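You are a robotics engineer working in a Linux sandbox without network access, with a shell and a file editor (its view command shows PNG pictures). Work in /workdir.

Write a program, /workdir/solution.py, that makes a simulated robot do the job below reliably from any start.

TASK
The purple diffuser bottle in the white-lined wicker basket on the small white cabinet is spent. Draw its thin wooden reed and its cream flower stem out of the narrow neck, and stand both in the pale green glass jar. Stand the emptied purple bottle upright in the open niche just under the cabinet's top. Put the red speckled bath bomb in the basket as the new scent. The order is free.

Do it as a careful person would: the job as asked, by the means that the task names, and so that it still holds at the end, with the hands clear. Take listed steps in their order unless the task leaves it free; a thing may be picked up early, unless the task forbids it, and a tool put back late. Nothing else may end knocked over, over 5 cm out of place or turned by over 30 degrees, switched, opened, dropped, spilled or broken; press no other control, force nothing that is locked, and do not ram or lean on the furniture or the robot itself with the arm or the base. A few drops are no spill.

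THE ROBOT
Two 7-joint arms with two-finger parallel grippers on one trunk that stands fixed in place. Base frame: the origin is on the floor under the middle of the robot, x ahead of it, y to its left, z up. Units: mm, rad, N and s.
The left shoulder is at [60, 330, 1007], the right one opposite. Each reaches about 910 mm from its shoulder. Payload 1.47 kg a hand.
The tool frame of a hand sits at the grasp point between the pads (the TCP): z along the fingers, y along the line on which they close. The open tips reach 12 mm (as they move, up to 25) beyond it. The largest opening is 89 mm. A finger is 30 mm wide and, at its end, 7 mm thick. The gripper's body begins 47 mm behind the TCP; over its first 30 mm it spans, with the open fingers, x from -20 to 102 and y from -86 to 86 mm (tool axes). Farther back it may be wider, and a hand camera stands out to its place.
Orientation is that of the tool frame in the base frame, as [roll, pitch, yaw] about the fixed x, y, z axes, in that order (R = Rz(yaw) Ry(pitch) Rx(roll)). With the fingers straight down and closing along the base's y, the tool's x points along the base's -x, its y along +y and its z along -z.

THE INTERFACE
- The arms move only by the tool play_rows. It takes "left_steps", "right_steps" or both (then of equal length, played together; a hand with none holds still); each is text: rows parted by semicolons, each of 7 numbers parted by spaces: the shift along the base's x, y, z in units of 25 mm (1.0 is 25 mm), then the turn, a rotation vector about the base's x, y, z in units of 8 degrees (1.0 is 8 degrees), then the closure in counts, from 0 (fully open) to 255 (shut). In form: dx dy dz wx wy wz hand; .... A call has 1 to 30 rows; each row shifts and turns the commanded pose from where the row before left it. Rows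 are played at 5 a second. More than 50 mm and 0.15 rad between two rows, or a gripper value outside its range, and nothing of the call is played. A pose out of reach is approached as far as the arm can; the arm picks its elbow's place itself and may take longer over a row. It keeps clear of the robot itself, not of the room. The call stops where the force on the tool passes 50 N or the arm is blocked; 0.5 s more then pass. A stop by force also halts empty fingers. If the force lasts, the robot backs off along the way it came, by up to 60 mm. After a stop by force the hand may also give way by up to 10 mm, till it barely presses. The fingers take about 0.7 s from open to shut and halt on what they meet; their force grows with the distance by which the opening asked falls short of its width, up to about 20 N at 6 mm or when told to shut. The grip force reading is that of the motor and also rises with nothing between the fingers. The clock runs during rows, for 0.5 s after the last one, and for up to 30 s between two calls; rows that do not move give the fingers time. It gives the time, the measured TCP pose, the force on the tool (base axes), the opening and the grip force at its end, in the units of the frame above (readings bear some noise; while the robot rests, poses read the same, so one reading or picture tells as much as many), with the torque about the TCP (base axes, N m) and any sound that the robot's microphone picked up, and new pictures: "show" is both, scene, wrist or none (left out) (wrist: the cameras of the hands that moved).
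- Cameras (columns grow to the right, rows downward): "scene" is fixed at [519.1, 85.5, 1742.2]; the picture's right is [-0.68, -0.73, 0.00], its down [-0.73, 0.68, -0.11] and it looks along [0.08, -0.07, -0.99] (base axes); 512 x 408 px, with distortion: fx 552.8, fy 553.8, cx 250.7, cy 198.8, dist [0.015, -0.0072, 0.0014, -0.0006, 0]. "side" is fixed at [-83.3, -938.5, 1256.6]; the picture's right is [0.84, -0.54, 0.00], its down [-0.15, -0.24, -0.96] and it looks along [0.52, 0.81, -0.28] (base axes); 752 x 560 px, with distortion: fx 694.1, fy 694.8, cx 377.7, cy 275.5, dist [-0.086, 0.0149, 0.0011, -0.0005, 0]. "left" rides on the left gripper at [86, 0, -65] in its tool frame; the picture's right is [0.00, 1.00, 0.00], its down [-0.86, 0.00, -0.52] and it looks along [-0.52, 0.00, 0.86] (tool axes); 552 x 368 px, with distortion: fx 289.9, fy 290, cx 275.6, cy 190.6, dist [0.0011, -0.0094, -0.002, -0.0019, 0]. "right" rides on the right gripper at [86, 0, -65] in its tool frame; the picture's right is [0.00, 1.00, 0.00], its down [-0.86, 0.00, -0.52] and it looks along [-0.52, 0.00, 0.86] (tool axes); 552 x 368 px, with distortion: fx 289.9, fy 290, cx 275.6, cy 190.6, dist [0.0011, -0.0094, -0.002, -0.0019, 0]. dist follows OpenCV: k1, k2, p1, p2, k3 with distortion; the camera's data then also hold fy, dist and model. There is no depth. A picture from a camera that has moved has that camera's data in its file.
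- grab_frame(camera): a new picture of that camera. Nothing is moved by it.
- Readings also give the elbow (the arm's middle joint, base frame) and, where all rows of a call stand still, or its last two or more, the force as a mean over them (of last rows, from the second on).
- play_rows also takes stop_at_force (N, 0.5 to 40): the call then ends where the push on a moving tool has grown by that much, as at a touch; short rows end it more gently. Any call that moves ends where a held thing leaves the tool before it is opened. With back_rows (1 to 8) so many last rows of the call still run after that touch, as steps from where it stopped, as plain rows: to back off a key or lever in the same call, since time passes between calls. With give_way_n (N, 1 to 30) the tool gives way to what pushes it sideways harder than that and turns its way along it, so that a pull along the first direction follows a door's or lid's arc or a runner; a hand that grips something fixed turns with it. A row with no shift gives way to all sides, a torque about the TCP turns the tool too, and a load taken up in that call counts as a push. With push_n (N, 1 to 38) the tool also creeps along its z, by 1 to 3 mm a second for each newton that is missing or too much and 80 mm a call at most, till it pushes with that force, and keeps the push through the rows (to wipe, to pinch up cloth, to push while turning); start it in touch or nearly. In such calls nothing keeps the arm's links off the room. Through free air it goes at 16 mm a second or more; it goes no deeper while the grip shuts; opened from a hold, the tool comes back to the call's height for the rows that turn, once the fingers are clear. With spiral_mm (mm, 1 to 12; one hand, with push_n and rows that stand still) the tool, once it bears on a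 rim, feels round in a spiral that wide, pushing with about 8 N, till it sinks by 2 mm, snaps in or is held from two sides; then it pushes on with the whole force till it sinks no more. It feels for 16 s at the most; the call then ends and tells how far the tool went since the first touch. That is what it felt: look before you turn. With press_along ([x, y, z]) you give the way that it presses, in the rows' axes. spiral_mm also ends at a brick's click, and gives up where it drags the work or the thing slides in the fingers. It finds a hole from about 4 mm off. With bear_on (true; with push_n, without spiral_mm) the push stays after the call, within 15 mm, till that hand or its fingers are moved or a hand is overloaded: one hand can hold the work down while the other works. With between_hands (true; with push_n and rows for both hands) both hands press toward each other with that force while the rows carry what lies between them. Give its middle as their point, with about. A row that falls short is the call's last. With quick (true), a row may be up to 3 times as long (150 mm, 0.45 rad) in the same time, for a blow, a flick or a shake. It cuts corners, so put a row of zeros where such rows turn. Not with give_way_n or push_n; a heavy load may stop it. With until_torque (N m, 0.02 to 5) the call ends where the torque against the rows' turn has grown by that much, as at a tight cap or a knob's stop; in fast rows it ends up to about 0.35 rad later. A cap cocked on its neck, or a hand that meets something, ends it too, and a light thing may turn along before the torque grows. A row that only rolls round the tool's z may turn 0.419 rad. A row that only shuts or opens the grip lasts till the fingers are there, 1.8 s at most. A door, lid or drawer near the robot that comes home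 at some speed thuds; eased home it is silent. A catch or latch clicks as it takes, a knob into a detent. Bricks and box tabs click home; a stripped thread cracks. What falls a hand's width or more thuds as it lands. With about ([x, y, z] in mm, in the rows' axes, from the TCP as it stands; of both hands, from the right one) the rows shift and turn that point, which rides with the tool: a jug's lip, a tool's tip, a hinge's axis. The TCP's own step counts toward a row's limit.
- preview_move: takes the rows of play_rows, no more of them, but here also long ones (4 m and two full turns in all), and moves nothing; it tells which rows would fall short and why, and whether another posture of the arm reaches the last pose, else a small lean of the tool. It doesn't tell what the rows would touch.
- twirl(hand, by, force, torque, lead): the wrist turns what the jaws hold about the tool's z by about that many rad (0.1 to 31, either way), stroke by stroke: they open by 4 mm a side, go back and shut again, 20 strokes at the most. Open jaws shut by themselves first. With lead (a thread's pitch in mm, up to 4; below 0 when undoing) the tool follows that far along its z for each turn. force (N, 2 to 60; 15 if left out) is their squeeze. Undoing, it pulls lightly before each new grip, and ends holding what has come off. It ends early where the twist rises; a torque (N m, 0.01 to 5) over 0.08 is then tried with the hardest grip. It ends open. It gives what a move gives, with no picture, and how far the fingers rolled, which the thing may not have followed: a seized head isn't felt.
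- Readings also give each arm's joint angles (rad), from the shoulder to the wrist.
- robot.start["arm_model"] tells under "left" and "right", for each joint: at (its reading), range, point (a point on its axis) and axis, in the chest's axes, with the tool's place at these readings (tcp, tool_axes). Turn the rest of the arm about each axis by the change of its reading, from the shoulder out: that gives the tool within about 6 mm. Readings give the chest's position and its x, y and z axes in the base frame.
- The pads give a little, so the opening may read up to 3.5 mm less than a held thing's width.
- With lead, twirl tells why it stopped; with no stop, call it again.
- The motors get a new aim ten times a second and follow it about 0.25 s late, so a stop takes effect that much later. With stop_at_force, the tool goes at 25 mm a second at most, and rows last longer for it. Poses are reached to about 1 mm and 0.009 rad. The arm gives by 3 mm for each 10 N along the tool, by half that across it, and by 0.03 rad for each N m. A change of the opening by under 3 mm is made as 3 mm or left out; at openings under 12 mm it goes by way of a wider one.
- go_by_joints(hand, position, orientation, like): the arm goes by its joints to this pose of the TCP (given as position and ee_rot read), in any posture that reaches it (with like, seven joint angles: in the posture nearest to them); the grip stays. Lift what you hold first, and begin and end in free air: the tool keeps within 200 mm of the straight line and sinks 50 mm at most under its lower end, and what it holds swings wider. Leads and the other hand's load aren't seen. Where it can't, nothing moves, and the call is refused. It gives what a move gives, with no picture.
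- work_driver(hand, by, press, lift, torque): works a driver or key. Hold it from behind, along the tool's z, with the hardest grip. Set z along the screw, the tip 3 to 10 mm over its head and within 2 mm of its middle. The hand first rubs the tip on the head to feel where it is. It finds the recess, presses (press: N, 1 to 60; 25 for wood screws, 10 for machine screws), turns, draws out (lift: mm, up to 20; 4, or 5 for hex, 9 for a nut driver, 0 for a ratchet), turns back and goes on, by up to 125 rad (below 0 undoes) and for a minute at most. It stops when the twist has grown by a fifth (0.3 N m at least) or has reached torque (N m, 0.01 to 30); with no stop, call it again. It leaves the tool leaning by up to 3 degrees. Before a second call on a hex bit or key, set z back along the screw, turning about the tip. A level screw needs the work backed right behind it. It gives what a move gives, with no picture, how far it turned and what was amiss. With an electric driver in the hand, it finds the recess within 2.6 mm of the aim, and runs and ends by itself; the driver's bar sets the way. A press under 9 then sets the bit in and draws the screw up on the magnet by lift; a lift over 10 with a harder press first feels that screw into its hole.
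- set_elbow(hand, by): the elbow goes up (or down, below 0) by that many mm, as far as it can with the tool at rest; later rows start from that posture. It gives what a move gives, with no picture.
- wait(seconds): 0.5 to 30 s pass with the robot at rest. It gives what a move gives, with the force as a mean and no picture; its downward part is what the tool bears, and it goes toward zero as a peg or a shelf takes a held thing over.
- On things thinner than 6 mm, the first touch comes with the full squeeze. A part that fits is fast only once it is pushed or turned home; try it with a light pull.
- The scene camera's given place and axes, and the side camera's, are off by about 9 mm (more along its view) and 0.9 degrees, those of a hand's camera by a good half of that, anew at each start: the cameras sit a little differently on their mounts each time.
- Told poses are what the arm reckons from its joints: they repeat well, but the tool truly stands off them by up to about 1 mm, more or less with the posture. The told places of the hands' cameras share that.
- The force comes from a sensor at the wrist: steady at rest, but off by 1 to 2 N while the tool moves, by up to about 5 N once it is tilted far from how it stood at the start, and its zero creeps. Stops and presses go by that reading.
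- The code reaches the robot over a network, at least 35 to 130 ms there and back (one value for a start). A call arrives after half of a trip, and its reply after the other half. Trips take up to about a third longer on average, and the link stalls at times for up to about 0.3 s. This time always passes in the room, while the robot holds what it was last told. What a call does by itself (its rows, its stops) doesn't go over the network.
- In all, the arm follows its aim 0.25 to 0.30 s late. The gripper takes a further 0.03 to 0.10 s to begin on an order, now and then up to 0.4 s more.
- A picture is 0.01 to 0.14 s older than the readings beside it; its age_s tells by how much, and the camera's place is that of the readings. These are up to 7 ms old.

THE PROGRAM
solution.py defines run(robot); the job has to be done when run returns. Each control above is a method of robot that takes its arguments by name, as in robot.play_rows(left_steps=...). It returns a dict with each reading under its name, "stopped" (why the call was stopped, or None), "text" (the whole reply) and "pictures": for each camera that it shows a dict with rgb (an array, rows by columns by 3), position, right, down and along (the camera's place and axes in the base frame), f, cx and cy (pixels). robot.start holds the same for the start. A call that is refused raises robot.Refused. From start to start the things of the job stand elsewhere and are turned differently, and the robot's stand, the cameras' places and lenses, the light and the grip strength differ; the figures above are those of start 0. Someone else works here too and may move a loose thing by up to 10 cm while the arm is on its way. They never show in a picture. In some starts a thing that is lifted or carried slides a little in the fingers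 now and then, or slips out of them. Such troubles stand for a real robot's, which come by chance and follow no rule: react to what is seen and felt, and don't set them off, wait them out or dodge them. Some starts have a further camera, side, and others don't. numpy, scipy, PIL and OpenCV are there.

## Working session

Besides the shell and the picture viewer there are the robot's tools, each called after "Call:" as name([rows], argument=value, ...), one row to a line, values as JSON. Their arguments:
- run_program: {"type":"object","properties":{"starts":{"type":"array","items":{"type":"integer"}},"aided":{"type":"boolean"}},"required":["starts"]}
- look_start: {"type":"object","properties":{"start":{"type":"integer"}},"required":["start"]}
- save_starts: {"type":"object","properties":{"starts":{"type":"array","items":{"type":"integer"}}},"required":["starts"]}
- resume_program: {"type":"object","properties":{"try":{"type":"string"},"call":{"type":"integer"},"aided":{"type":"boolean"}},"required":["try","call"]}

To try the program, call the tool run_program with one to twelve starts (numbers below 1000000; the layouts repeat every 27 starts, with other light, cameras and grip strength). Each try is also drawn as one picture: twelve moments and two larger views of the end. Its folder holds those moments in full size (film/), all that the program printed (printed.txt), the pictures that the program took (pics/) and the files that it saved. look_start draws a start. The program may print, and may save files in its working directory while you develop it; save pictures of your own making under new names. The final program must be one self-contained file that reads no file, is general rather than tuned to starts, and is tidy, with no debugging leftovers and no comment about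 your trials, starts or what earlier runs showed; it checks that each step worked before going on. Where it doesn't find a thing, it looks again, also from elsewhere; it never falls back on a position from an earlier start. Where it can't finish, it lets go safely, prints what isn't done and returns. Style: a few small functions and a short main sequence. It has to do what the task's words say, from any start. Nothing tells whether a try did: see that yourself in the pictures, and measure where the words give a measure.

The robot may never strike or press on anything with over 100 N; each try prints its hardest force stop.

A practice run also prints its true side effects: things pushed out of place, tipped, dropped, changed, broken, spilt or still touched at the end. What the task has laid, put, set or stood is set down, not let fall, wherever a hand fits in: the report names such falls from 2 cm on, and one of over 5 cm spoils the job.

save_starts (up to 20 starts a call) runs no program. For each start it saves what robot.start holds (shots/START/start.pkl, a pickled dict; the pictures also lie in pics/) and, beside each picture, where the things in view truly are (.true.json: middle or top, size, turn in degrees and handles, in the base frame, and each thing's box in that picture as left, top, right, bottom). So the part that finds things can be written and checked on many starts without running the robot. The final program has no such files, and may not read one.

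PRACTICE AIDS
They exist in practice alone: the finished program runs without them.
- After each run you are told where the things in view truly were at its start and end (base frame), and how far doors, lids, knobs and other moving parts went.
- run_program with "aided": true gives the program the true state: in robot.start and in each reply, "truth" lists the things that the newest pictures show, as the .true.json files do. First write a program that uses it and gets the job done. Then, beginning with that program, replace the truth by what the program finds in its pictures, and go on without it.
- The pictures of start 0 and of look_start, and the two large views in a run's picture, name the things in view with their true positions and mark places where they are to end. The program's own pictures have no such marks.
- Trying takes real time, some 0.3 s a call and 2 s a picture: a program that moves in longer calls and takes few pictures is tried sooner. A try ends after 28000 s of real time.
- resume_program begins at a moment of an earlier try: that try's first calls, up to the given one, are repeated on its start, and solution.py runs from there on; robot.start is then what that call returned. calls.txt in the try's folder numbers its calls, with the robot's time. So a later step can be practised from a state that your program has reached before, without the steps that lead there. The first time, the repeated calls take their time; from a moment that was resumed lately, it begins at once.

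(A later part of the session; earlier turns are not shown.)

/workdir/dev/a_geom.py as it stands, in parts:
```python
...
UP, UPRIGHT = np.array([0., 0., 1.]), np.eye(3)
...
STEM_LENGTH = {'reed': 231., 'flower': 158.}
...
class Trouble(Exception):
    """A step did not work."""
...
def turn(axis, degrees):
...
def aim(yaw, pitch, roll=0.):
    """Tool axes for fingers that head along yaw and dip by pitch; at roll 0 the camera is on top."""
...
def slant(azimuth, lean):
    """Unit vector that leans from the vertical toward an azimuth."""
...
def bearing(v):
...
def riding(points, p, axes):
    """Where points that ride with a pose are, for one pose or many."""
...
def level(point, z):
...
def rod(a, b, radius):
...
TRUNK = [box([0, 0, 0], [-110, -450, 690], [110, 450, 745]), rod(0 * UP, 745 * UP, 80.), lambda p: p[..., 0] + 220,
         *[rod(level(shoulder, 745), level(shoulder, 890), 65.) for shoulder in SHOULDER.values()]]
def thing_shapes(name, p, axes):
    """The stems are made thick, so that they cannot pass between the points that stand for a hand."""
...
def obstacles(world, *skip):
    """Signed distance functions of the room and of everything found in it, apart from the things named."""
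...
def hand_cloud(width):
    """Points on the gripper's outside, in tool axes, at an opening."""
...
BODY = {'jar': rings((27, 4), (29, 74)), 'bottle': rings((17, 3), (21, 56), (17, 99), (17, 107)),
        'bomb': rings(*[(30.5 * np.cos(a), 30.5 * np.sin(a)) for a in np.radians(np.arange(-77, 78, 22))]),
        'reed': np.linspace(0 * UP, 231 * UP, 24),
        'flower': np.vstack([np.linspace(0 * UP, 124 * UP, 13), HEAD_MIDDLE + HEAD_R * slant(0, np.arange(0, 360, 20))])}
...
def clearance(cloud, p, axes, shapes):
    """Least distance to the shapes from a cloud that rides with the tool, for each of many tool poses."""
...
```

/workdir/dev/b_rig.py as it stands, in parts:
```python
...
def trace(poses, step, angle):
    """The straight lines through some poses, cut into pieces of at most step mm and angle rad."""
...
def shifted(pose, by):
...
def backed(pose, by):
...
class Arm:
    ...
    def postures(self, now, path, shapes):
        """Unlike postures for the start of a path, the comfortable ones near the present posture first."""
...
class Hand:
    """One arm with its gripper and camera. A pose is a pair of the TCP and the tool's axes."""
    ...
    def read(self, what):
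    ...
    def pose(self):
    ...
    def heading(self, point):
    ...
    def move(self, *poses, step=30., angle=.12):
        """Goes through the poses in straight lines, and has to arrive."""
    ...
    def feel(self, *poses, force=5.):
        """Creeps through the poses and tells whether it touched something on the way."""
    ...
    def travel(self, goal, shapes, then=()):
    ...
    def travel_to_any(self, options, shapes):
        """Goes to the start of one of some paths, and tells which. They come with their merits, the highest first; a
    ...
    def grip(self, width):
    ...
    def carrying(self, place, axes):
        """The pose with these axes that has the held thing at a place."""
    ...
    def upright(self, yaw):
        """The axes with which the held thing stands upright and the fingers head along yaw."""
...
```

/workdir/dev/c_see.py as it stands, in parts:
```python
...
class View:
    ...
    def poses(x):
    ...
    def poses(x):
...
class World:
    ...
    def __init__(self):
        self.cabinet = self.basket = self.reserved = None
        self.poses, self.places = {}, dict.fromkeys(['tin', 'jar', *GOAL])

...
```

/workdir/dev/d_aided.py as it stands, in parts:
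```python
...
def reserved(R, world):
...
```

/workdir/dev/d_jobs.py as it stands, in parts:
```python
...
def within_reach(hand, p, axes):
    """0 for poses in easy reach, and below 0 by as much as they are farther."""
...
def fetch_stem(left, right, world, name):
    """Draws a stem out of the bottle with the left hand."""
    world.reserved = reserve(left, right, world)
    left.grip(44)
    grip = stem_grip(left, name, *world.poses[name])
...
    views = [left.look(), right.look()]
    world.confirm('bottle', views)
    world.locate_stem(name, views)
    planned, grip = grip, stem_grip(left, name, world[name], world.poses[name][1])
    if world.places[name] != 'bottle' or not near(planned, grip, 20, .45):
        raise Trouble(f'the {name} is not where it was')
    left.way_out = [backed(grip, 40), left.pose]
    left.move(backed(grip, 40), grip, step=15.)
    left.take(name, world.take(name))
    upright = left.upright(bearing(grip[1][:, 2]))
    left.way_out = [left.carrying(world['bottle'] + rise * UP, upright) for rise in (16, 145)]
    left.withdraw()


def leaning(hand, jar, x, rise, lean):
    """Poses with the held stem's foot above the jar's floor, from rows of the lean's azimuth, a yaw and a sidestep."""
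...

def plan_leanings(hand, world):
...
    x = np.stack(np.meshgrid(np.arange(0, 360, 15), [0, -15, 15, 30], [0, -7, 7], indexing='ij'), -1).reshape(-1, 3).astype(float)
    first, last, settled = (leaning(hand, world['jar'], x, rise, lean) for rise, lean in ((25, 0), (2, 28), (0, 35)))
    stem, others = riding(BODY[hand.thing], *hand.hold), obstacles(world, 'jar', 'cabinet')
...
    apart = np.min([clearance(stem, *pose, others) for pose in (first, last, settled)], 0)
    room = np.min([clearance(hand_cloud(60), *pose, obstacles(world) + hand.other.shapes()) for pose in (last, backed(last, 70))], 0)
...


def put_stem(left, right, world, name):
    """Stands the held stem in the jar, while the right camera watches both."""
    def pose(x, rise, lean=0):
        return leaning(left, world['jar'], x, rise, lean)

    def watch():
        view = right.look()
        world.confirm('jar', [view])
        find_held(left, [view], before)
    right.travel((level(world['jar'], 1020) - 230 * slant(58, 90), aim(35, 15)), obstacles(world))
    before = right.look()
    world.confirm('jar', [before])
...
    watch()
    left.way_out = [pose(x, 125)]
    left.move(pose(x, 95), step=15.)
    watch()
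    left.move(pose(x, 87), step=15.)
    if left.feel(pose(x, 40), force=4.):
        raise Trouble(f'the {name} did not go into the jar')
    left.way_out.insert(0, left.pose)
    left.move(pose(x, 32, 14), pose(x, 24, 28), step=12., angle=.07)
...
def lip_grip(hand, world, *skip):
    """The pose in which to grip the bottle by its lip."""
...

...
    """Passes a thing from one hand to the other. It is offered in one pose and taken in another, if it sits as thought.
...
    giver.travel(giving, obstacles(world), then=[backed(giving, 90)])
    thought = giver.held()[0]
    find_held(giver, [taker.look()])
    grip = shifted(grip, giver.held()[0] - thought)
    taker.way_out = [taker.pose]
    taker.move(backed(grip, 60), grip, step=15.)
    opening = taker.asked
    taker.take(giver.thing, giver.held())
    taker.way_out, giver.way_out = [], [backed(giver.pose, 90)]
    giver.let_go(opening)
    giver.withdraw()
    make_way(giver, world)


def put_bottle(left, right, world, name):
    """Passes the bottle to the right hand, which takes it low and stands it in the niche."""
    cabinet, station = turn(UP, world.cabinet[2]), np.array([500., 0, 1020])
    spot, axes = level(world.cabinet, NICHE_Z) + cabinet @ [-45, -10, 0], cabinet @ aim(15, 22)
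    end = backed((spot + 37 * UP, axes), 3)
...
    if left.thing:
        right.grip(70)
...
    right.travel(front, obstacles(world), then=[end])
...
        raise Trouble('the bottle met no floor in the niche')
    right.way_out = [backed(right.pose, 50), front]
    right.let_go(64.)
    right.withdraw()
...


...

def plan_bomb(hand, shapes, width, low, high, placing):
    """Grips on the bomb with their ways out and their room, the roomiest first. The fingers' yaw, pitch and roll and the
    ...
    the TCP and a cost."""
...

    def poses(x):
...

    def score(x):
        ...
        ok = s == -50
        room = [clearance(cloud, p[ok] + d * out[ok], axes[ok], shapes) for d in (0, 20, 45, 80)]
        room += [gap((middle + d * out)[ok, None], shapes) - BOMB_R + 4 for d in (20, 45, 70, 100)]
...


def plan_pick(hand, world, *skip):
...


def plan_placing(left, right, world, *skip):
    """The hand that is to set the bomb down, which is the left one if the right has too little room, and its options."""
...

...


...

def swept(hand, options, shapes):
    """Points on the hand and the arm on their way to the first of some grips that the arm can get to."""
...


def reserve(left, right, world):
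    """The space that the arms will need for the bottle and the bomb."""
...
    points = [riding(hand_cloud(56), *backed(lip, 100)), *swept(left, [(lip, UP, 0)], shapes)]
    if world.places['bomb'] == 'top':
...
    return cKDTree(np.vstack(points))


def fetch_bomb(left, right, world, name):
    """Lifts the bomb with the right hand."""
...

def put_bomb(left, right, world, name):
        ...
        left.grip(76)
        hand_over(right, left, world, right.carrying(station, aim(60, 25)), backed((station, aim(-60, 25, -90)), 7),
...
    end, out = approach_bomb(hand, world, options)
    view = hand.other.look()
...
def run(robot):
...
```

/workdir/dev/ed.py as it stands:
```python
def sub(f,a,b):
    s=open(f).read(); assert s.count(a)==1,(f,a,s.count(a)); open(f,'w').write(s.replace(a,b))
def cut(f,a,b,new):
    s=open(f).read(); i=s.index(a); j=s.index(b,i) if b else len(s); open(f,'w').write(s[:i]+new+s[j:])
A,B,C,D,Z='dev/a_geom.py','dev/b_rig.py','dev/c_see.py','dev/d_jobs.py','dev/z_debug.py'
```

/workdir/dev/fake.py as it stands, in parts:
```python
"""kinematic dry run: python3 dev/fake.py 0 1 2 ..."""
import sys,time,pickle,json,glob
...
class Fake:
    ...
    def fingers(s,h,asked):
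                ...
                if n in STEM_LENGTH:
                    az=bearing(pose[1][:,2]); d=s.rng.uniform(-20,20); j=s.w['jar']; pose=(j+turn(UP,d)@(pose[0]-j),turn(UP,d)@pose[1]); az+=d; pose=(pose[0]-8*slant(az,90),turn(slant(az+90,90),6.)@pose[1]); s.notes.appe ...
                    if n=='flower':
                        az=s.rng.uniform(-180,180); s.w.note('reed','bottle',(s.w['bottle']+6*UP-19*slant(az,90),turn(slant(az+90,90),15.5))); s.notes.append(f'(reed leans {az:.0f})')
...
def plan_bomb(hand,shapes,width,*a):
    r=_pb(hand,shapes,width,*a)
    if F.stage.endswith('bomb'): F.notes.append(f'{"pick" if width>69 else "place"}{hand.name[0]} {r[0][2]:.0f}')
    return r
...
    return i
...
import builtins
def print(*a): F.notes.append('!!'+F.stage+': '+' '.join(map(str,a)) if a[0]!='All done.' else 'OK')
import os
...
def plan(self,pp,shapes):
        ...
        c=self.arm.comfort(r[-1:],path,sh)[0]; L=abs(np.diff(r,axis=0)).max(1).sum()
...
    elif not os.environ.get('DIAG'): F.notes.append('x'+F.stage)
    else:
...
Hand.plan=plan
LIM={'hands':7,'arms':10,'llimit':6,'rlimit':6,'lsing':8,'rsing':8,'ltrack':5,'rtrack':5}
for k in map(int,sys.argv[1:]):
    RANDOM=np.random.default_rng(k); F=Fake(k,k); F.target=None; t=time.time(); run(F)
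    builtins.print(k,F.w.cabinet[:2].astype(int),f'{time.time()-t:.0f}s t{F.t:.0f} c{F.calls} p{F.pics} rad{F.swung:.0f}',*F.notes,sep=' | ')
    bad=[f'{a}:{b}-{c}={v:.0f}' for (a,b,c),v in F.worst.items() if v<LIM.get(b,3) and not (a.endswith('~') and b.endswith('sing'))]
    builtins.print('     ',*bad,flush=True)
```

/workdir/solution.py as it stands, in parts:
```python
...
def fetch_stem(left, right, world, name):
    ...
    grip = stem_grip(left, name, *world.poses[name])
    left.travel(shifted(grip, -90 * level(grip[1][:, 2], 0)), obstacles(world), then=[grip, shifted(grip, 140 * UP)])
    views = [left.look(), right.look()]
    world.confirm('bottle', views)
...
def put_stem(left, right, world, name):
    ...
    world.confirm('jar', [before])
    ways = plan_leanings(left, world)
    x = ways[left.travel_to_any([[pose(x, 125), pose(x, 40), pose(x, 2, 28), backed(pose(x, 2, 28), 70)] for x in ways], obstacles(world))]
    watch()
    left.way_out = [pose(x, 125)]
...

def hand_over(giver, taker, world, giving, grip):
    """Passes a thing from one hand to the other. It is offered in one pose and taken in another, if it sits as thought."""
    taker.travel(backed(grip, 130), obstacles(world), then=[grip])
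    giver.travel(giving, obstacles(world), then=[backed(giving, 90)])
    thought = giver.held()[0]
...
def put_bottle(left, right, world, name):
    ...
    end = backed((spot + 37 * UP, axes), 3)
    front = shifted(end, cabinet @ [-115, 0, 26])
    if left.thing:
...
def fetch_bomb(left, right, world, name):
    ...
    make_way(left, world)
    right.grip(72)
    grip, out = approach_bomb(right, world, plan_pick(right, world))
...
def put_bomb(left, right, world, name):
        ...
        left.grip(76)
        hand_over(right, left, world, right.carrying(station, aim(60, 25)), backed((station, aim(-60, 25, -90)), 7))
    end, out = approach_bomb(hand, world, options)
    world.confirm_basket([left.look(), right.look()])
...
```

```bash
cd /workdir; cat > dev/e1.py <<'EOF'
exec(open('dev/ed.py').read())
cut(D,"def plan_leanings","def put_stem",'''def plan_leanings(hand, world):
    """Ways to stand the held stem in the jar, and their merits: the least of the room for the hand, the distance from
    the other stem and the distance from the space that is still needed."""
    x = np.stack(np.meshgrid(np.arange(0, 360, 15), [0, -15, 15, 30], [0, -7, 7], indexing='ij'), -1).reshape(-1, 3).astype(float)
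    first, last, settled = (leaning(hand, world['jar'], x, rise, lean) for rise, lean in ((25, 0), (2, 28), (0, 35)))
    stem, others = riding(BODY[hand.thing], *hand.hold), obstacles(world, 'jar', 'cabinet')
    free = world.reserved.query(riding(stem, *settled), distance_upper_bound=90)[0].min(1)
    apart = np.min([clearance(stem, *pose, others) for pose in (first, last, settled)], 0)
    room = np.min([clearance(hand_cloud(60), *pose, obstacles(world) + hand.other.shapes()) for pose in (last, backed(last, 70))], 0)
    margins = np.minimum([(free - 15) / 4, 2.5 * apart + 25, room + 4], 16)
    merit = margins.min(0) + .3 * margins.mean(0) + within_reach(hand, *last) / 2 - abs(x[:, 1]) / 40 - abs(x[:, 2]) / 7
    order = np.argsort(-merit)
    order = order[np.sort(np.unique(x[order, 0], return_index=True)[1])][:10]
    return x[order], merit[order]


''')
sub(D,"""    ways = plan_leanings(left, world)
    x = ways[left.travel_to_any([[pose(x, 125), pose(x, 40), pose(x, 2, 28), backed(pose(x, 2, 28), 70)] for x in ways], obstacles(world))]
""","""    ways, merits = plan_leanings(left, world)
    paths = [[pose(x, 125), pose(x, 40), pose(x, 2, 28), backed(pose(x, 2, 28), 70)] for x in ways]
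    x = ways[left.travel_to_any(zip(paths, merits), obstacles(world))]
""")
sub(D,"""    left.travel(shifted(grip, -90 * level(grip[1][:, 2], 0)), obstacles(world), then=[grip, shifted(grip, 140 * UP)])
""","""    path = [shifted(grip, -90 * level(grip[1][:, 2], 0)), grip, shifted(grip, 140 * UP)]
    over_jar = level(world['jar'], path[-1][0][2]), aim(left.heading(world['jar']), 30)
    left.travel_to_any([([*path, over_jar], 1), (path, 0)], obstacles(world))
""")
sub(D,'''def hand_over(giver, taker, world, giving, grip):
    """Passes a thing from one hand to the other. It is offered in one pose and taken in another, if it sits as thought."""
    taker.travel(backed(grip, 130), obstacles(world), then=[grip])
''','''def hand_over(giver, taker, world, giving, grip, onward):
    """Passes a thing from one hand to the other. It is offered in one pose and taken in another, if it sits as thought.
    If it can, the taker holds its arm so that it can go straight on through some further poses."""
    path = [backed(grip, 130), grip]
    taker.travel_to_any([(path + onward, 2), (path, 0)], obstacles(world))
''')
cut(D,"    front = shifted(end, cabinet @","    right.way_out = [backed(right.pose, 50), front]",'''    front, edge = (shifted(end, cabinet @ [x, 0, 40]) for x in (-115, -50))
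    if left.thing:
        right.grip(70)
        hand_over(left, right, world, left.carrying(station, left.upright(-45)), backed((station + 37 * UP, aim(45, 22)), 3), [front, end])
    right.travel(front, obstacles(world), then=[end])
    right.way_out = [edge, front]
    right.move(edge, step=20.)
    if not right.feel(shifted(end, 16 * UP), shifted(end, -14 * UP), force=4.):
        raise Trouble('the bottle met no floor in the niche')
''')
sub(D,"""backed((station, aim(-60, 25, -90)), 7))
""","""backed((station, aim(-60, 25, -90)), 7),
                  [shifted(options[0][0], 95 * options[0][1])])
""")
cut(D,"def plan_pick","def plan_placing",'''def plan_pick(hand, world, *skip):
    """Options for taking the bomb. Other things being equal, they keep far from the jar's mouth."""
    mouth = rod(world['jar'] + 90 * UP, world['jar'] + 190 * UP, 0)
    shapes = obstacles(world, 'bomb', *skip) + [lambda p: mouth(p) / 12 + 1]
    return plan_bomb(hand, shapes, 70, [4], [10], lambda x: (world['bomb'], x * UP, .4 * (x[..., 0] - 4)))


''')
cut(D,"def reserve(","def fetch_bomb",'''def reserve(left, right, world):
    """The space that the arms will need for the bottle and the bomb."""
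    stems = [name for name in STEM_LENGTH if world.places[name] != 'jar']
    shapes, lip = obstacles(world, 'bottle', *stems), lip_grip(left, world, *stems)
    points = [riding(hand_cloud(56), *backed(lip, 100)), *swept(left, [(lip, UP, 0)], shapes)]
    if world.places['bomb'] == 'top':
        points += swept(right, plan_pick(right, world, *stems), shapes)
        points += swept(*plan_placing(left, right, world, 'bottle', *stems), shapes)
    return cKDTree(np.vstack(points))


''')
sub(D,"right.grip(72)","right.grip(70)")
F='dev/fake.py'
sub(F,'"pick" if width>70','"pick" if width>69')
sub(F,"import builtins\n","""_pl=plan_leanings
def plan_leanings(hand,world):
    x,m=_pl(hand,world); F.notes.append('{'+' '.join(f'{a[0]:.0f}:{b:.0f}' for a,b in zip(x[:4],m))+'}'); return x,m
_tta=Hand.travel_to_any
def tta(self,options,shapes):
    q=self.read('joint angles'); i=_tta(self,options,shapes); L=abs(self.read('joint angles')-q).max()
    if L>(2.4 if self.thing else 3.3): F.notes.append(f'[{F.stage} {self.name[0]}{"*" if self.thing else ""} L{L:.1f}]')
    return i
Hand.travel_to_any=tta
import builtins
""")
sub(F,"if c<.5 or L>3.3: F.notes.append(f'[{F.stage} {self.name[0]} c{c:.1f} L{L:.1f}]')","if c<.4: F.notes.append(f'[{F.stage} {self.name[0]} c{c:.1f}]')")
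sub(F,"F.notes.append('x')","F.notes.append('x'+F.stage)")
sub(F,"if v<LIM.get(b,6) and","if v<LIM.get(b,3) and")
sub(F,"LIM={'hands':12","LIM={'hands':7")
sub(F,"az=bearing(pose[1][:,2]); pose=","az=bearing(pose[1][:,2]); d=s.rng.uniform(-20,20); j=s.w['jar']; pose=(j+turn(UP,d)@(pose[0]-j),turn(UP,d)@pose[1]); az+=d; pose=")
EOF
python3 dev/e1.py; export OMP_NUM_THREADS=1; (timeout 570 python3 dev/fake.py 22 12 7 11 > v/f1.txt 2>&1 &) ; timeout 570 python3 dev/fake.py 20 23 15 0 > v/f2.txt 2>&1; sleep 5; cut -c1-700 v/f1.txt v/f2.txt
```

```text
22 | [690  95] | 118s t195 c131 p41 rad34 | {165:16 180:16 150:15 195:15} | xput_flower | xput_flower | flower az 145 | (reed leans -108) | {195:7 165:6 210:4 180:4} | reed az -181 | [put_bottle r* L2.4] | pickr -11 | !!fetch_bomb: the right arm finds no way | pickr -11 | !!fetch_bomb: the right arm finds no way | pickr -11 | !!fetch_bomb: the right arm finds no way | pickr -11 | !!fetch_bomb: the right arm finds no way | pickr -11 | !!fetch_bomb: the right arm finds no way | pickr -11 | !!fetch_bomb: the right arm finds no way | pickr -11 | !!fetch_bomb: the right arm finds no way | pickr -11 | !!fetch_bomb: the right arm finds no way | !!set_aside: Not done: the bomb is not seen in the bas
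      fetch_flower:lhand-reed=-0
12 | [740  45] | 106s t187 c126 p41 rad29 | {180:13 195:12 165:12 150:11} | flower az -190 | (reed leans 161) | {195:5 150:4 210:4 225:4} | reed az -177 | pickr -13 | !!fetch_bomb: the right arm finds no way | pickr -13 | !!fetch_bomb: the right arm finds no way | pickr -13 | !!fetch_bomb: the right arm finds no way | pickr -13 | !!fetch_bomb: the right arm finds no way | pickr -13 | !!fetch_bomb: the right arm finds no way | pickr -13 | !!fetch_bomb: the right arm finds no way | pickr -13 | !!fetch_bomb: the right arm finds no way | pickr -13 | !!fetch_bomb: the right arm finds no way | !!set_aside: Not done: the bomb is not seen in the basket
      fetch_flower:lhand-reed=-0
7 | [690  45] | 108s t185 c125 p41 rad28 | {150:12 165:11 240:11 135:11} | flower az 155 | (reed leans 143) | {210:7 180:4 195:4 285:3} | reed az -139 | pickr -15 | !!fetch_bomb: the right arm finds no way | pickr -15 | !!fetch_bomb: the right arm finds no way | pickr -15 | !!fetch_bomb: the right arm finds no way | pickr -15 | !!fetch_bomb: the right arm finds no way | pickr -15 | !!fetch_bomb: the right arm finds no way | pickr -16 | !!fetch_bomb: the right arm finds no way | pickr -15 | !!fetch_bomb: the right arm finds no way | pickr -16 | !!fetch_bomb: the right arm finds no way | !!set_aside: Not done: the bomb is not seen in the basket
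      fetch_flower:lhand-reed=-0
20 | [740  45] | 106s t176 c119 p41 rad26 | {195:6 135:6 180:6 150:6} | flower az -174 | (reed leans -14) | {15:1 225:1 30:1 240:0} | reed az -0 | pickr -16 | !!fetch_bomb: the right arm finds no way | pickr -17 | !!fetch_bomb: the right arm finds no way | pickr -16 | !!fetch_bomb: the right arm finds no way | pickr -16 | !!fetch_bomb: the right arm finds no way | pickr -16 | !!fetch_bomb: the right arm finds no way | pickr -17 | !!fetch_bomb: the right arm finds no way | pickr -16 | !!fetch_bomb: the right arm finds no way | pickr -16 | !!fetch_bomb: the right arm finds no way | !!set_aside: Not done: the bomb is not seen in the basket
      fetch_flower:lhand-reed=-0
23 | [790  45] | 93s t179 c121 p41 rad29 | {180:6 195:5 165:5 150:4} | flower az -172 | (reed leans 51) | {255:-0 90:-0 45:-0 135:-0} | reed az -120 | xput_bottle | [put_bottle r* L5.1] | pickr -15 | !!fetch_bomb: the right arm finds no way | pickr -15 | !!fetch_bomb: the right arm finds no way | pickr -15 | !!fetch_bomb: the right arm finds no way | pickr -15 | !!fetch_bomb: the right arm finds no way | pickr -15 | !!fetch_bomb: the right arm finds no way | pickr -15 | !!fetch_bomb: the right arm finds no way | pickr -15 | !!fetch_bomb: the right arm finds no way | pickr -15 | !!fetch_bomb: the right arm finds no way | !!set_aside: Not done: the bomb is not seen in the basket
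      fetch_flower:lhand-reed=-0
15 | [590  95] | 114s t216 c144 p41 rad39 | [put_flower r L3.5] | {225:15 210:14 135:13 195:13} | flower az -127 | (reed leans 114) | [survey r L3.5] | {150:7 135:7 120:3 270:3} | xput_reed | xput_reed | xput_reed | reed az -96 | [put_bottle r c0.3] | [put_bottle r L3.3] | pickr -14 | !!fetch_bomb: the right arm finds no way | pickr -14 | !!fetch_bomb: the right arm finds no way | pickr -14 | !!fetch_bomb: the right arm finds no way | pickr -14 | !!fetch_bomb: the right arm finds no way | pickr -14 | !!fetch_bomb: the right arm finds no way | pickr -14 | !!fetch_bomb: the right arm finds no way | pickr -14 | !!fetch_bomb: the right arm finds no way | pickr -14 | !!fetch_bomb: the right arm f
      fetch_flower:lhand-reed=-0 put_bottle~:rlimit-=0
0 | [690  45] | 114s t193 c130 p41 rad33 | {210:13 195:11 225:11 240:9} | flower az -145 | (reed leans -83) | {165:6 15:5 195:5 150:4} | reed az 147 | pickr -12 | !!fetch_bomb: the right arm finds no way | pickr -12 | !!fetch_bomb: the right arm finds no way | pickr -12 | !!fetch_bomb: the right arm finds no way | pickr -13 | !!fetch_bomb: the right arm finds no way | pickr -12 | !!fetch_bomb: the right arm finds no way | pickr -12 | !!fetch_bomb: the right arm finds no way | pickr -12 | !!fetch_bomb: the right arm finds no way | pickr -12 | !!fetch_bomb: the right arm finds no way | !!set_aside: Not done: the bomb is not seen in the basket
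      fetch_flower:lhand-reed=-0
```

```bash
cd /workdir; cat > dev/e1.py <<'EOF'
exec(open('dev/ed.py').read())
sub(D,"def plan_bomb(hand, shapes, width, low, high, placing):","def plan_bomb(hand, shapes, width, low, high, placing, shunned=()):")
sub(D,"axes[ok], shapes) for d in (0, 20, 45, 80)]","axes[ok], [*shapes, *shunned]) for d in (0, 20, 45, 80)]")
sub(D,"""    shapes = obstacles(world, 'bomb', *skip) + [lambda p: mouth(p) / 12 + 1]
    return plan_bomb(hand, shapes, 70, [4], [10], lambda x: (world['bomb'], x * UP, .4 * (x[..., 0] - 4)))
""","""    return plan_bomb(hand, obstacles(world, 'bomb', *skip), 70, [4], [10],
                     lambda x: (world['bomb'], x * UP, .4 * (x[..., 0] - 4)), [lambda p: mouth(p) / 12 + 1])
""")
sub(D,"    return x[order], merit[order]\n","    return x[order], merit[order]\n")
EOF
python3 dev/e1.py; cat > dev/t8.py <<'EOF'
exec(open('dev/fake.py').read().split("LIM=")[0])
import inspect
src=open('dev/d_jobs.py').read(); s=src[src.index('def plan_leanings'):src.index('def put_stem')]
s=s.replace("    order = np.argsort(-merit)\n","""    order = np.argsort(-merit)
    o=order[np.unique(x[order, 0], return_index=True)[1]]
    P=builtins.print; P(hand.thing,'az  ',*[f'{v:4.0f}' for v in x[o,0]])
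    for n,v in (('free',free.clip(0,99)),('apart',apart+10),('room',room),('reach',within_reach(hand,*last)),('merit',merit)): P(f'{n:>9}',*[f'{a:4.0f}' for a in v[o]])
""")
exec(s)
def fetch_bottle(left,right,world,name):
    r=plan_pick(right,world); (p,A),out,room=r[0]; builtins.print('pick',np.array([x[2] for x in r]).round(),Rot.from_matrix(A@aim(0,0).T).as_euler('ZYX',degrees=True).round()); raise SystemExit
for k in map(int,sys.argv[1:]):
    RANDOM=np.random.default_rng(k); F=Fake(k,k); F.target=None; w=F.w
    builtins.print('==',k,w.cabinet[:2],'jar',w['jar'][:2],'bomb',w['bomb'][:2],'basket',w.basket[:2])
    try: run(F)
    except SystemExit: builtins.print(*F.notes,flush=True)
EOF
export OMP_NUM_THREADS=1; (timeout 570 python3 dev/t8.py 22 7 > v/f1.txt 2>&1 &) ; timeout 570 python3 dev/t8.py 20 23 > v/f2.txt 2>&1; sleep 8; cut -c1-200 v/f1.txt v/f2.txt
```

```text
== 22 [690.  95.] jar [614.  26.] bomb [758. -14.] basket [685. 181.]
flower az      0   15   30   45   60   75   90  105  120  135  150  165  180  195  210  225  240  255  270  285  300  315  330  345
     free    7    6    5    6    5    5   10   16   26   46   52   52   31    7    6    8    6    3    3    4    4    2    4    5
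    apart   60   52   41   32   25   22   20   21   29   45   48   48   53   56   51   47   43   41   40   41   42   46   50   56
     room   50   32   37   23   19   16   15   16   19   30   39   55   56   54   55   55   59   59   58   57   52   58   55   48
    reach    0    0    0    0    0    0    0    0    0    0    0    0    0    0    0    0    0    0    0    0    0    0    0    0
    merit    0    1   -0    1    0    0    1    3    6   10   13   12    6    1    1    1    1   -0   -0    0   -0   -0   -0    0
reed az      0   15   30   45   60   75   90  105  120  135  150  165  180  195  210  225  240  255  270  285  300  315  330  345
     free    6    3    4    5    5    3    2    6   13   12   13   34   43   27    2    5    4    4    3    1    3    3    4    3
    apart    4    3    3    3    2    0   -1   -0    0   -0   -7   -7    7    4    5    5    5    5    5    5    5    5    5    5
     room   34   39   53   51   54   40   27   15    9    6   -1    1    6   13   19   32   46   37   46   65   69   73   52   38
    reach    0    0    0    0    0    0    0    0    0    0    0    0    0    0    0    0    0    0    0    0    0    0    0    0
    merit    0   -1   -1   -1   -1   -2   -2   -1    0   -0  -19  -19    9    6   -1    0   -0   -0   -0   -1   -0   -0   -0   -0
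pick [ 3.  3. -1. -5.] [18. 44.  7.]
xput_flower [put_flower l* L2.5] flower az 160 (reed leans -108) reed az 164
== 7 [690.  45.] jar [ 654. -100.] bomb [752. -91.] basket [685.  66.]
flower az      0   15   30   45   60   75   90  105  120  135  150  165  180  195  210  225  240  255  270  285  300  315  330  345
     free    4    3    3    3    3    5    4    2    8   21   42   41   43   46   46   42   37   28   22    6    5    3    3    3
    apart   53   51   52   44   36   32   30   26   22   31   44   55   62   63   64   60   53   52   53   54   55   58   62   57
     room   12   34   16   13   18   18   16   15   17   23   29   30   39   54   58   59   61   61   60   57   58   59   14   29
    reach    0    0    0    0    0    0    0    0    0    0    0    0    0    0    0    0    0    0    0    0    0    0    0    0
    merit    0   -0   -0   -1   -0   -0   -0   -0    1    4    9   10   11   11   11   10    8    5    4    1    0   -0   -1   -0
reed az      0   15   30   45   60   75   90  105  120  135  150  165  180  195  210  225  240  255  270  285  300  315  330  345
     free    5    3    7    5    3    4    3    3   11   24   35   43   43   47   45   22    9    7    5    5    4    2    2    2
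    apart   -1    5    5    5    5    3   -1   -1   -0   -0    1    2    1    2  -10   -5   -1   -1   -1    1   -1   -1   -1    2
     room   -5   -4   15   38   39   40   51   56   42   31   20   10   12    3   -4   11   12   21   31   39   50   32   10   -1
    reach    0    0    0    0    0    0    0    0    0    0    0    0    0    0    0    0    0    0    0    0    0   -2   -4    0
    merit   -3   -3   -0   -1   -2   -2   -2   -2   -0    1    4    6    3    5  -27  -14   -0   -1   -1   -2   -1   -3   -4   -4
pick [ 1. -3. -4. -4.] [  42.   72. -102.]
flower az -145 (reed leans 143) reed az 176
== 20 [740.  45.] jar [698. -48.] bomb [782. -37.] basket [735. 124.]
flower az      0   15   30   45   60   75   90  105  120  135  150  165  180  195  210  225  240  255  270  285  300  315  330  345
     free    4    2    2    3    3    5    3    4    7    5    2    5   13   22   28   27   27   28   14    5    3    4    4    5
    apart   52   52   54   47   41   35   31   29   31   40   52   51   51   49   48   54   58   58   58   59   61   60   57   54
     room   28   26   28   16   22   16   15   15   16   19   23   31   44   53   54   57   59   61   60   57   57   58   37   44
    reach    0    0    0    0    0    0    0    0    0    0    0    0    0    0    0    0    0    0    0    0    0    0    0    0
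    merit    0   -0   -0   -0   -0    0   -0    0    1    1   -0    0    2    4    6    6    6    5    1    0   -0    0   -0    1
reed az      0   15   30   45   60   75   90  105  120  135  150  165  180  195  210  225  240  255  270  285  300  315  330  345
     free    5    2    4    3    5    4    3    3    6   15   29   30   36   31   22   20   24   29   16    3    5    2    4    4
    apart    3    5    5    5    5    3    2   -1   -1   -0    1    2    1    2   -8   -7    1    1    2   -1   -1   -1   -1   -1
     room   18   21   41   43   43   49   60   57   46   31   20    9    9    1   -4    8   15   18   26   33   41   50   35   22
    reach    0    0    0    0    0    0    0    0    0    0    0    0    0    0    0    0    0    0    0    0    0    0    0    0
    merit   -1   -2   -1   -1   -1   -2   -2   -2   -1    0    4    5    3    4  -22  -19    3    3    1   -2   -1   -2   -2   -2
pick [ 1. -1. -3. -5.] [  33.   74. -118.]
flower az -144 (reed leans -14) reed az 150
== 23 [790.  45.] jar [729. -98.] bomb [840. -86.] basket [785. 160.]
flower az      0   15   30   45   60   75   90  105  120  135  150  165  180  195  210  225  240  255  270  285  300  315  330  345
     free    2    3    5    5    7   19   21   24   39   52   49   49   39   20   11    3    4    5    8    4    3    3    4    4
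    apart   70   69   73   74   86   97   92   91   95   89   79   77   75   75   77   80   84   89   91   91   89   85   80   74
     room   55   54   54   54   32   57   55   55   35   49   55   55   56   54   57   57   59   15   57   57   57   58   58   56
    reach    0    0    0    0    0    0    0    0    0    0    0    0    0    0    0    0    0    0    0    0    0   -8  -12   -4
    merit   -0   -0    0   -0    1    3    4    5    9   12   13   12    8    4    2   -0    0   -0    1    0   -0   -4   -6   -2
reed az      0   15   30   45   60   75   90  105  120  135  150  165  180  195  210  225  240  255  270  285  300  315  330  345
     free    4    3    5    8   12   22   32   41   49   43   46   52   45   21    9    4    8   10    5    3    4    5    4    1
    apart    5    4   -1   -1   -0   -0    1    2    1    1   -2  -11    1    1    2   -1   -1   -0   -1    2    4    5    5    5
     room   18   25   37   59   52   39   26   13   12    8   -3    5    9   11   16   33   46   44   49   63   69   63   39   21
    reach  -35   -7    0    0    0    0    0    0    0    0    0    0    0    0    0    0    0    0    0  -17  -43  -59  -64  -54
    merit  -19   -5   -1   -0   -0    0    4    7    2    4   -4  -30    5    2   -1   -1   -1   -1   -1  -11  -23  -30  -33  -29
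pick [ 2.  2. -1. -3.] [51. 52.  8.]
flower az 158 (reed leans 51) reed az 90
```

```bash
cd /workdir; cat > dev/t9.py <<'EOF'
exec(open('dev/fake.py').read().split("F=None")[0])
def best(hand,options,sh):
    for grip,out,room in options:
        if len(hand.arm.postures(hand.read('joint angles'),trace([shifted(grip,95*out),grip],25,.1),sh+TRUNK)): return room
    return -99
def stems(w,azs):
    for n in STEM_LENGTH: w.poses.pop(n,None)
    ex=[]
    for az in azs:
        pose=(w['jar']+4*UP-24*slant(az,90),turn(slant(az+90,90),34.))
        ex+=thing_shapes('reed',*pose)+thing_shapes('flower',*pose)
    return ex
_ob=obstacles; EX=[]
def obstacles(world,*skip): return _ob(world,*skip)+EX
def plan_pick(hand, world, *skip):
    return plan_bomb(hand, obstacles(world, 'bomb', *skip), 70, [4], [10], lambda x: (world['bomb'], x * UP, .4 * (x[..., 0] - 4)))
for k in map(int,sys.argv[1:]):
    F=Fake(k,k); w=F.w; left,right=Hand(F,'left'),Hand(F,'right'); o=f"{k:2} jar {w['jar'][:2].astype(int)} bomb {w['bomb'][:2].astype(int)} pick"
    for azs in ([],[165],[190],[215]):
        EX=stems(w,azs); o+=f" {best(right,plan_pick(right,w),obstacles(w)):3.0f}"
    o+=' | place'
    for azs in ([],[165],[140],[115]):
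        EX=stems(w,azs); h,op=plan_placing(left,right,w,'bottle'); sh=obstacles(w,'bottle'); lip=lip_grip(left,w)
        lr=min(clearance(hand_cloud(56),*backed(lip,d),obstacles(w,'bottle')) for d in (0,40,80))
        o+=f" {h.name[0]}{best(h,op,sh):2.0f}/{lr:2.0f}"
    print(o,flush=True)
EOF
export OMP_NUM_THREADS=1; (python3 dev/t9.py 0 1 2 3 4 5 6 7 8 9 10 11 12 13 > v/f1.txt 2>&1 &) ; timeout 575 python3 dev/t9.py 14 15 16 17 18 19 20 21 22 23 24 25 26 > v/f2.txt 2>&1; cat v/f1.txt v/f2.txt
```

```text
 0 jar [654 -29] bomb [ 742 -117] pick  10  10  10   9 | place r 5/12 r 3/12 r 1/ 8 l 4/ 6
 1 jar [611 -43] bomb [740 -39] pick  10  10   9  10 | place l 8/12 l 9/12 l 8/12 l 7/12
 2 jar [722 -87] bomb [ 806 -109] pick  11  10  10   6 | place l 2/12 l 4/12 l 4/12 l 4/12
 3 jar [720 -25] bomb [ 821 -101] pick  12  12  12  12 | place l 4/12 l 4/12 l 6/12 l 3/ 9
 4 jar [651 -54] bomb [ 744 -107] pick   7   7   7   7 | place r 5/11 r 5/11 r 5/11 l 5/ 7
 5 jar [ 668 -125] bomb [777 -95] pick  12  11  12  11 | place r 4/11 r 3/11 r 1/11 r-3/11
 6 jar [702 -37] bomb [ 809 -117] pick   9   9   9   4 | place l 7/12 l 6/12 l 6/12 l 7/ 8
14 jar [ 669 -165] bomb [ 771 -103] pick  12  12  12  13 | place l 6/11 r 3/11 r 3/11 r 4/11
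15 jar [527 -52] bomb [640 -70] pick   8   8   7   8 | place r 7/10 r 7/10 r 8/10 r 6/10
16 jar [750 -13] bomb [ 812 -112] pick  12  12  12  12 | place l 3/12 l 3/12 l 3/10 l 2/ 7
17 jar [ 672 -107] bomb [ 791 -114] pick   8   8   8   8 | place l 7/12 l 6/12 l 7/12 l 7/12
18 jar [688 -12] bomb [ 724 -125] pick  14  14  14  14 | place l 8/12 l 6/12 l 7/12 l 6/10
19 jar [666 -40] bomb [751 -32] pick   7   7   7   7 | place l 6/12 l 6/12 l 6/12 l 6/10
```

```bash
cd /workdir; export OMP_NUM_THREADS=1; timeout 575 python3 dev/t9.py 20 22 23 26 21 24 > v/f3.txt 2>&1; tail -n +8 v/f1.txt; cat v/f3.txt
```

```text
 7 jar [ 654 -100] bomb [752 -91] pick   3   2   2   3 | place r 7/10 r 6/10 r 6/10 l 5/ 7
 8 jar [ 760 -162] bomb [666 -69] pick  14  12  14  14 | place l 6/12 l 6/12 l 7/12 l 6/12
 9 jar [688 -55] bomb [ 791 -101] pick   8   7   7   7 | place l 7/12 r-3/12 l 7/12 l 6/10
10 jar [618  10] bomb [703 -25] pick  13  13  13  13 | place l 8/12 l 8/12 l 8/12 l 7/12
11 jar [ 662 -172] bomb [ 740 -169] pick   6   6   5   6 | place r 6/10 r 8/10 r 8/10 r 7/10
12 jar [673 -47] bomb [800 -51] pick   6   6   5   4 | place l 7/12 l 7/12 l 7/12 l 6/10
20 jar [698 -48] bomb [782 -37] pick   5   2   4  -2 | place l 7/12 l 7/12 l 8/12 l 6/10
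22 jar [614  26] bomb [758 -14] pick   9   9   8   3 | place r 2/12 l 8/12 r 2/12 l 7/10
23 jar [729 -98] bomb [840 -86] pick   6   6   5 -99 | place l 4/12 l 3/12 l 5/12 l 5/12
26 jar [ 794 -111] bomb [812  -8] pick   8   0   5   7 | place l 4/12 l 5/12 l 3/12 l 4/12
21 jar [668 -79] bomb [ 771 -165] pick  12  12  12  12 | place l 6/12 l 6/12 l 6/12 l 6/12
24 jar [671 -81] bomb [774 -87] pick  10  10  10  10 | place l 7/12 l 6/12 l 6/12 l 6/12
```

```bash
cd /workdir; cat > dev/e1.py <<'EOF'
exec(open('dev/ed.py').read())
sub(D,", placing, shunned=()):",", placing):")
sub(D,"[*shapes, *shunned])","shapes)")
cut(D,"def plan_pick","def plan_placing",'''def plan_pick(hand, world, *skip):
    return plan_bomb(hand, obstacles(world, 'bomb', *skip), 70, [4], [10], lambda x: (world['bomb'], x * UP, .4 * (x[..., 0] - 4)))


''')
cut(D,"def swept(","def fetch_bomb","")
sub(D,"    world.reserved = reserve(left, right, world)\n","")
sub(C,"self.cabinet = self.basket = self.reserved = None","self.cabinet = self.basket = None")
cut(D,"def plan_leanings","def put_stem",'''def room_for_pick(hand, world, stems):
    """How much room each of many sets of points on a stem leaves for taking the bomb."""
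    if world.places['bomb'] != 'top':
        return np.full(len(stems), np.inf)
    rooms = []
    for grip, out, room in plan_pick(hand, world, 'bottle'):
        swept = cKDTree(np.vstack([riding(hand_cloud(70), *shifted(grip, d * out)) for d in (0, 50, 100)]))
        rooms.append(np.minimum(swept.query(stems, distance_upper_bound=70)[0].min(1) / 3 - 4, room + 6))
    return np.max(rooms, 0)


def plan_leanings(hand, world):
    """Ways to stand the held stem in the jar, and their merits. The two stems are to lean side by side toward the
    robot, if the hand has room for that and the way to the bomb stays open."""
    x = np.stack(np.meshgrid(np.arange(-120, 121, 12), [0, -15, 15, 30], [0, -7, 7], indexing='ij'), -1).reshape(-1, 3).astype(float)
    cost = abs(x) @ [1 / 18, 1 / 40, 1 / 7]
    x[:, 0] += bearing(-world['jar']) + {'flower': 20, 'reed': -30}[hand.thing]
    first, last, settled = (leaning(hand, world['jar'], x, rise, lean) for rise, lean in ((25, 0), (2, 28), (0, 35)))
    stem, others = riding(BODY[hand.thing], *hand.hold), obstacles(world, 'jar', 'cabinet')
    room = np.min([clearance(hand_cloud(60), *pose, obstacles(world) + hand.other.shapes()) for pose in (last, backed(last, 70))], 0)
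    margins = np.minimum([room, clearance(stem[10:], *last, others), room_for_pick(hand.other, world, riding(stem, *settled))], 14)
    crossing = np.min([clearance(stem[:10], *pose, others) for pose in (first, last)], 0).clip(max=-6)
    merit = margins.min(0) + .3 * margins.mean(0) + .4 * crossing + within_reach(hand, *last) / 2 - cost
    order = np.argsort(-merit)
    order = order[np.sort(np.unique(x[order, 0], return_index=True)[1])][:10]
    return x[order], merit[order]


''')
sub(D,"""def plan_placing(left, right, world, *skip):""","""def plan_placing(left, right, world):""")
sub(D,"""    shapes = obstacles(world, 'bomb', *skip)

    def plan(hand):""","""    shapes = obstacles(world, 'bomb')

    def plan(hand):""")
F='dev/fake.py'
sub(F,"f'{a[0]:.0f}:{b:.0f}' for a,b in zip(x[:4],m)","f'{a[0]%360:.0f}:{b:.0f}' for a,b in zip(x[:3],m)")
sub(F,"az {az:.0f}')\n                    if n=='flower'","az {az%360:.0f}')\n                    if n=='flower'")
sub(F,"not (a.endswith('~') and b.endswith('sing'))","not (a.endswith('~') and b.endswith('sing')) and (a,c)!=('fetch_flower','reed')")
sub(F,"*F.notes,sep=' | ')","*list(dict.fromkeys(F.notes)),sep=' | ')")
EOF
python3 dev/e1.py; export OMP_NUM_THREADS=1; (python3 dev/fake.py 22 12 7 11 26 8 1 2 3 4 5 6 9 10 > v/f1.txt 2>&1 &) ; (python3 dev/fake.py 20 23 15 0 13 14 16 17 18 19 21 24 25 > v/f2.txt 2>&1 &) ; sleep 560; cut -c1-500 v/f1.txt v/f2.txt
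```

```text
22 | [690  95] | 48s t195 c123 p30 rad35 | {154:11 142:10 130:9} | flower az 125 | (reed leans -108) | {188:8 176:8 92:7} | reed az 172 | [put_bottle r* L2.5] | pickr 10 | placer 4 | bomb drop -1 by right | OK
      put_bomb:rhand-basket=2
12 | [740  45] | 63s t207 c132 p31 rad35 | {172:11 160:11 184:10} | flower az 162 | (reed leans 161) | {110:9 98:8 122:8} | reed az 98 | pickr 5 | placer -6 | placel 4 | [put_bomb l c0.3] | bomb drop -2 by left | OK
      put_bomb:lhand-basket=2
7 | [690  45] | 58s t178 c113 p30 rad30 | {191:9 179:8 203:8} | flower az 196 | (reed leans 143) | {153:2 141:2 129:1} | reed az 164 | pickr 2 | placer 8 | bomb drop -1 by right | OK
     
11 | [690  -5] | 71s t185 c117 p30 rad32 | {137:8 149:8 161:7} | flower az 123 | (reed leans -0) | {171:5 159:4 183:3} | reed az 175 | pickr 3 | placer 9 | bomb drop -0 by right | OK
      fetch_reed:lhand-room=3 put_bomb:rhand-basket=2
26 | [790  45] | 42s t201 c128 p31 rad36 | {264:11 252:10 240:9} | flower az 264 | (reed leans -96) | {214:9 226:9 202:4} | reed az 197 | xput_bottle | [put_bottle r* L5.1] | pickr 8 | xfetch_bomb | [fetch_bomb r L3.7] | placer -4 | placel 5 | bomb drop -2 by left | OK
      put_bomb:lhand-basket=2
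8 | [740  -5] | 51s t170 c108 p30 rad26 | {224:14 212:14 236:13} | flower az 217 | (reed leans 175) | {78:11 66:11 90:8} | reed az 71 | pickr 14 | placer 3 | bomb drop -3 by right | OK
      put_flower~:rhand-room=1 put_reed~:rhand-room=1 put_bomb:rhand-cabinet=0 put_bomb:rhand-basket=-2
1 | [690  95] | 66s t211 c134 p31 rad38 | {196:16 184:15 208:15} | [put_flower l c0.3] | flower az 208 | (reed leans 162) | {146:14 134:13 158:13} | xput_reed | reed az 120 | [put_bottle r* L2.4] | pickr 10 | placer 2 | placel 7 | bomb drop -1 by left | OK
     
2 | [790  45] | 43s t196 c125 p31 rad34 | {181:12 193:11 169:10} | flower az 172 | (reed leans -73) | {107:8 95:7 119:7} | reed az 120 | [put_bottle r c0.3] | [put_bottle r L4.2] | pickr 11 | placer -4 | placel 4 | bomb drop -2 by left | OK
      put_bomb:lhand-basket=-1
3 | [790  45] | 43s t214 c136 p31 rad38 | {198:16 186:15 210:15} | flower az 181 | (reed leans -95) | {124:13 136:12 112:12} | reed az 136 | [put_bottle r c0.3] | [put_bottle r L4.2] | pickr 12 | placer -6 | placel 5 | [put_bomb l* L2.4] | bomb drop -3 by left | OK
      put_bomb:lhand-basket=-1
20 | [740  45] | 63s t197 c126 p31 rad33 | {196:11 208:10 220:10} | flower az 187 | (reed leans -14) | {134:4 146:4 230:4} | reed az 119 | pickr 0 | [fetch_bomb r c0.3] | placer -5 | placel 7 | bomb drop -0 by left | OK
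      fetch_bomb:rhand-room=2 fetch_bomb:rhand-basket=3 fetch_bomb:rhand-jar=2 fetch_bomb:rhand-flower=2
23 | [790  45] | 41s t197 c126 p31 rad36 | {192:13 180:12 168:12} | flower az 200 | (reed leans 51) | {142:10 130:10 154:9} | reed az 127 | [put_bottle r c0.3] | [put_bottle r L4.2] | pickr 6 | [fetch_bomb r L3.3] | placer -5 | placel 5 | bomb drop -1 by left | OK
      put_bomb:lhand-basket=2
15 | [590  95] | 176s t223 c141 p30 rad45 | [put_flower r L3.6] | {194:15 206:15 182:14} | [put_flower l c0.3] | xput_flower | flower az 226 | (reed leans 114) | [survey r L3.5] | {144:11 168:11 156:11} | xput_reed | [put_reed l c0.3] | reed az 102 | xput_bottle | [put_bottle r* L4.1] | [survey r L3.4] | pickr 7 | placer 6 | [put_bomb r* L3.3] | bomb drop -1 by right | OK
      fetch_reed:llimit-=6
0 | [690  45] | 87s t229 c146 p31 rad41 | {185:15 173:14 197:14} | flower az 191 | (reed leans -83) | {135:13 123:13 111:12} | reed az 117 | pickr 10 | placer 1 | placel 6 | bomb drop -2 by left | OK
      put_bomb:lhand-basket=3 put_bomb~:llimit-=0
13 | [740  45] | 54s t199 c127 p31 rad34 | {195:16 183:15 207:15} | flower az 209 | (reed leans 128) | {145:13 133:13 157:12} | reed az 157 | pickr 9 | placer -3 | placel 7 | bomb drop -2 by left | OK
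     
14 | [740  -5] | 48s t176 c111 p30 rad27 | {186:16 174:15 198:15} | flower az 199 | (reed leans -50) | {136:14 124:13 148:13} | reed az 144 | pickr 12 | placer 3 | [put_bomb r c0.4] | bomb drop -3 by right | OK
      put_bomb:rhand-basket=1
16 | [790  45] | 65s t212 c135 p31 rad38 | {175:14 187:14 163:14} | flower az 178 | (reed leans -25) | {125:13 113:12 137:12} | reed az 109 | [put_bottle r c0.3] | [put_bottle r L4.2] | pickr 12 | placer -5 | placel 0 | [put_bomb l* L2.5] | bomb drop -1 by left | OK
      put_bomb:lhand-tin=-1 put_bomb:lhand-reed=2
```

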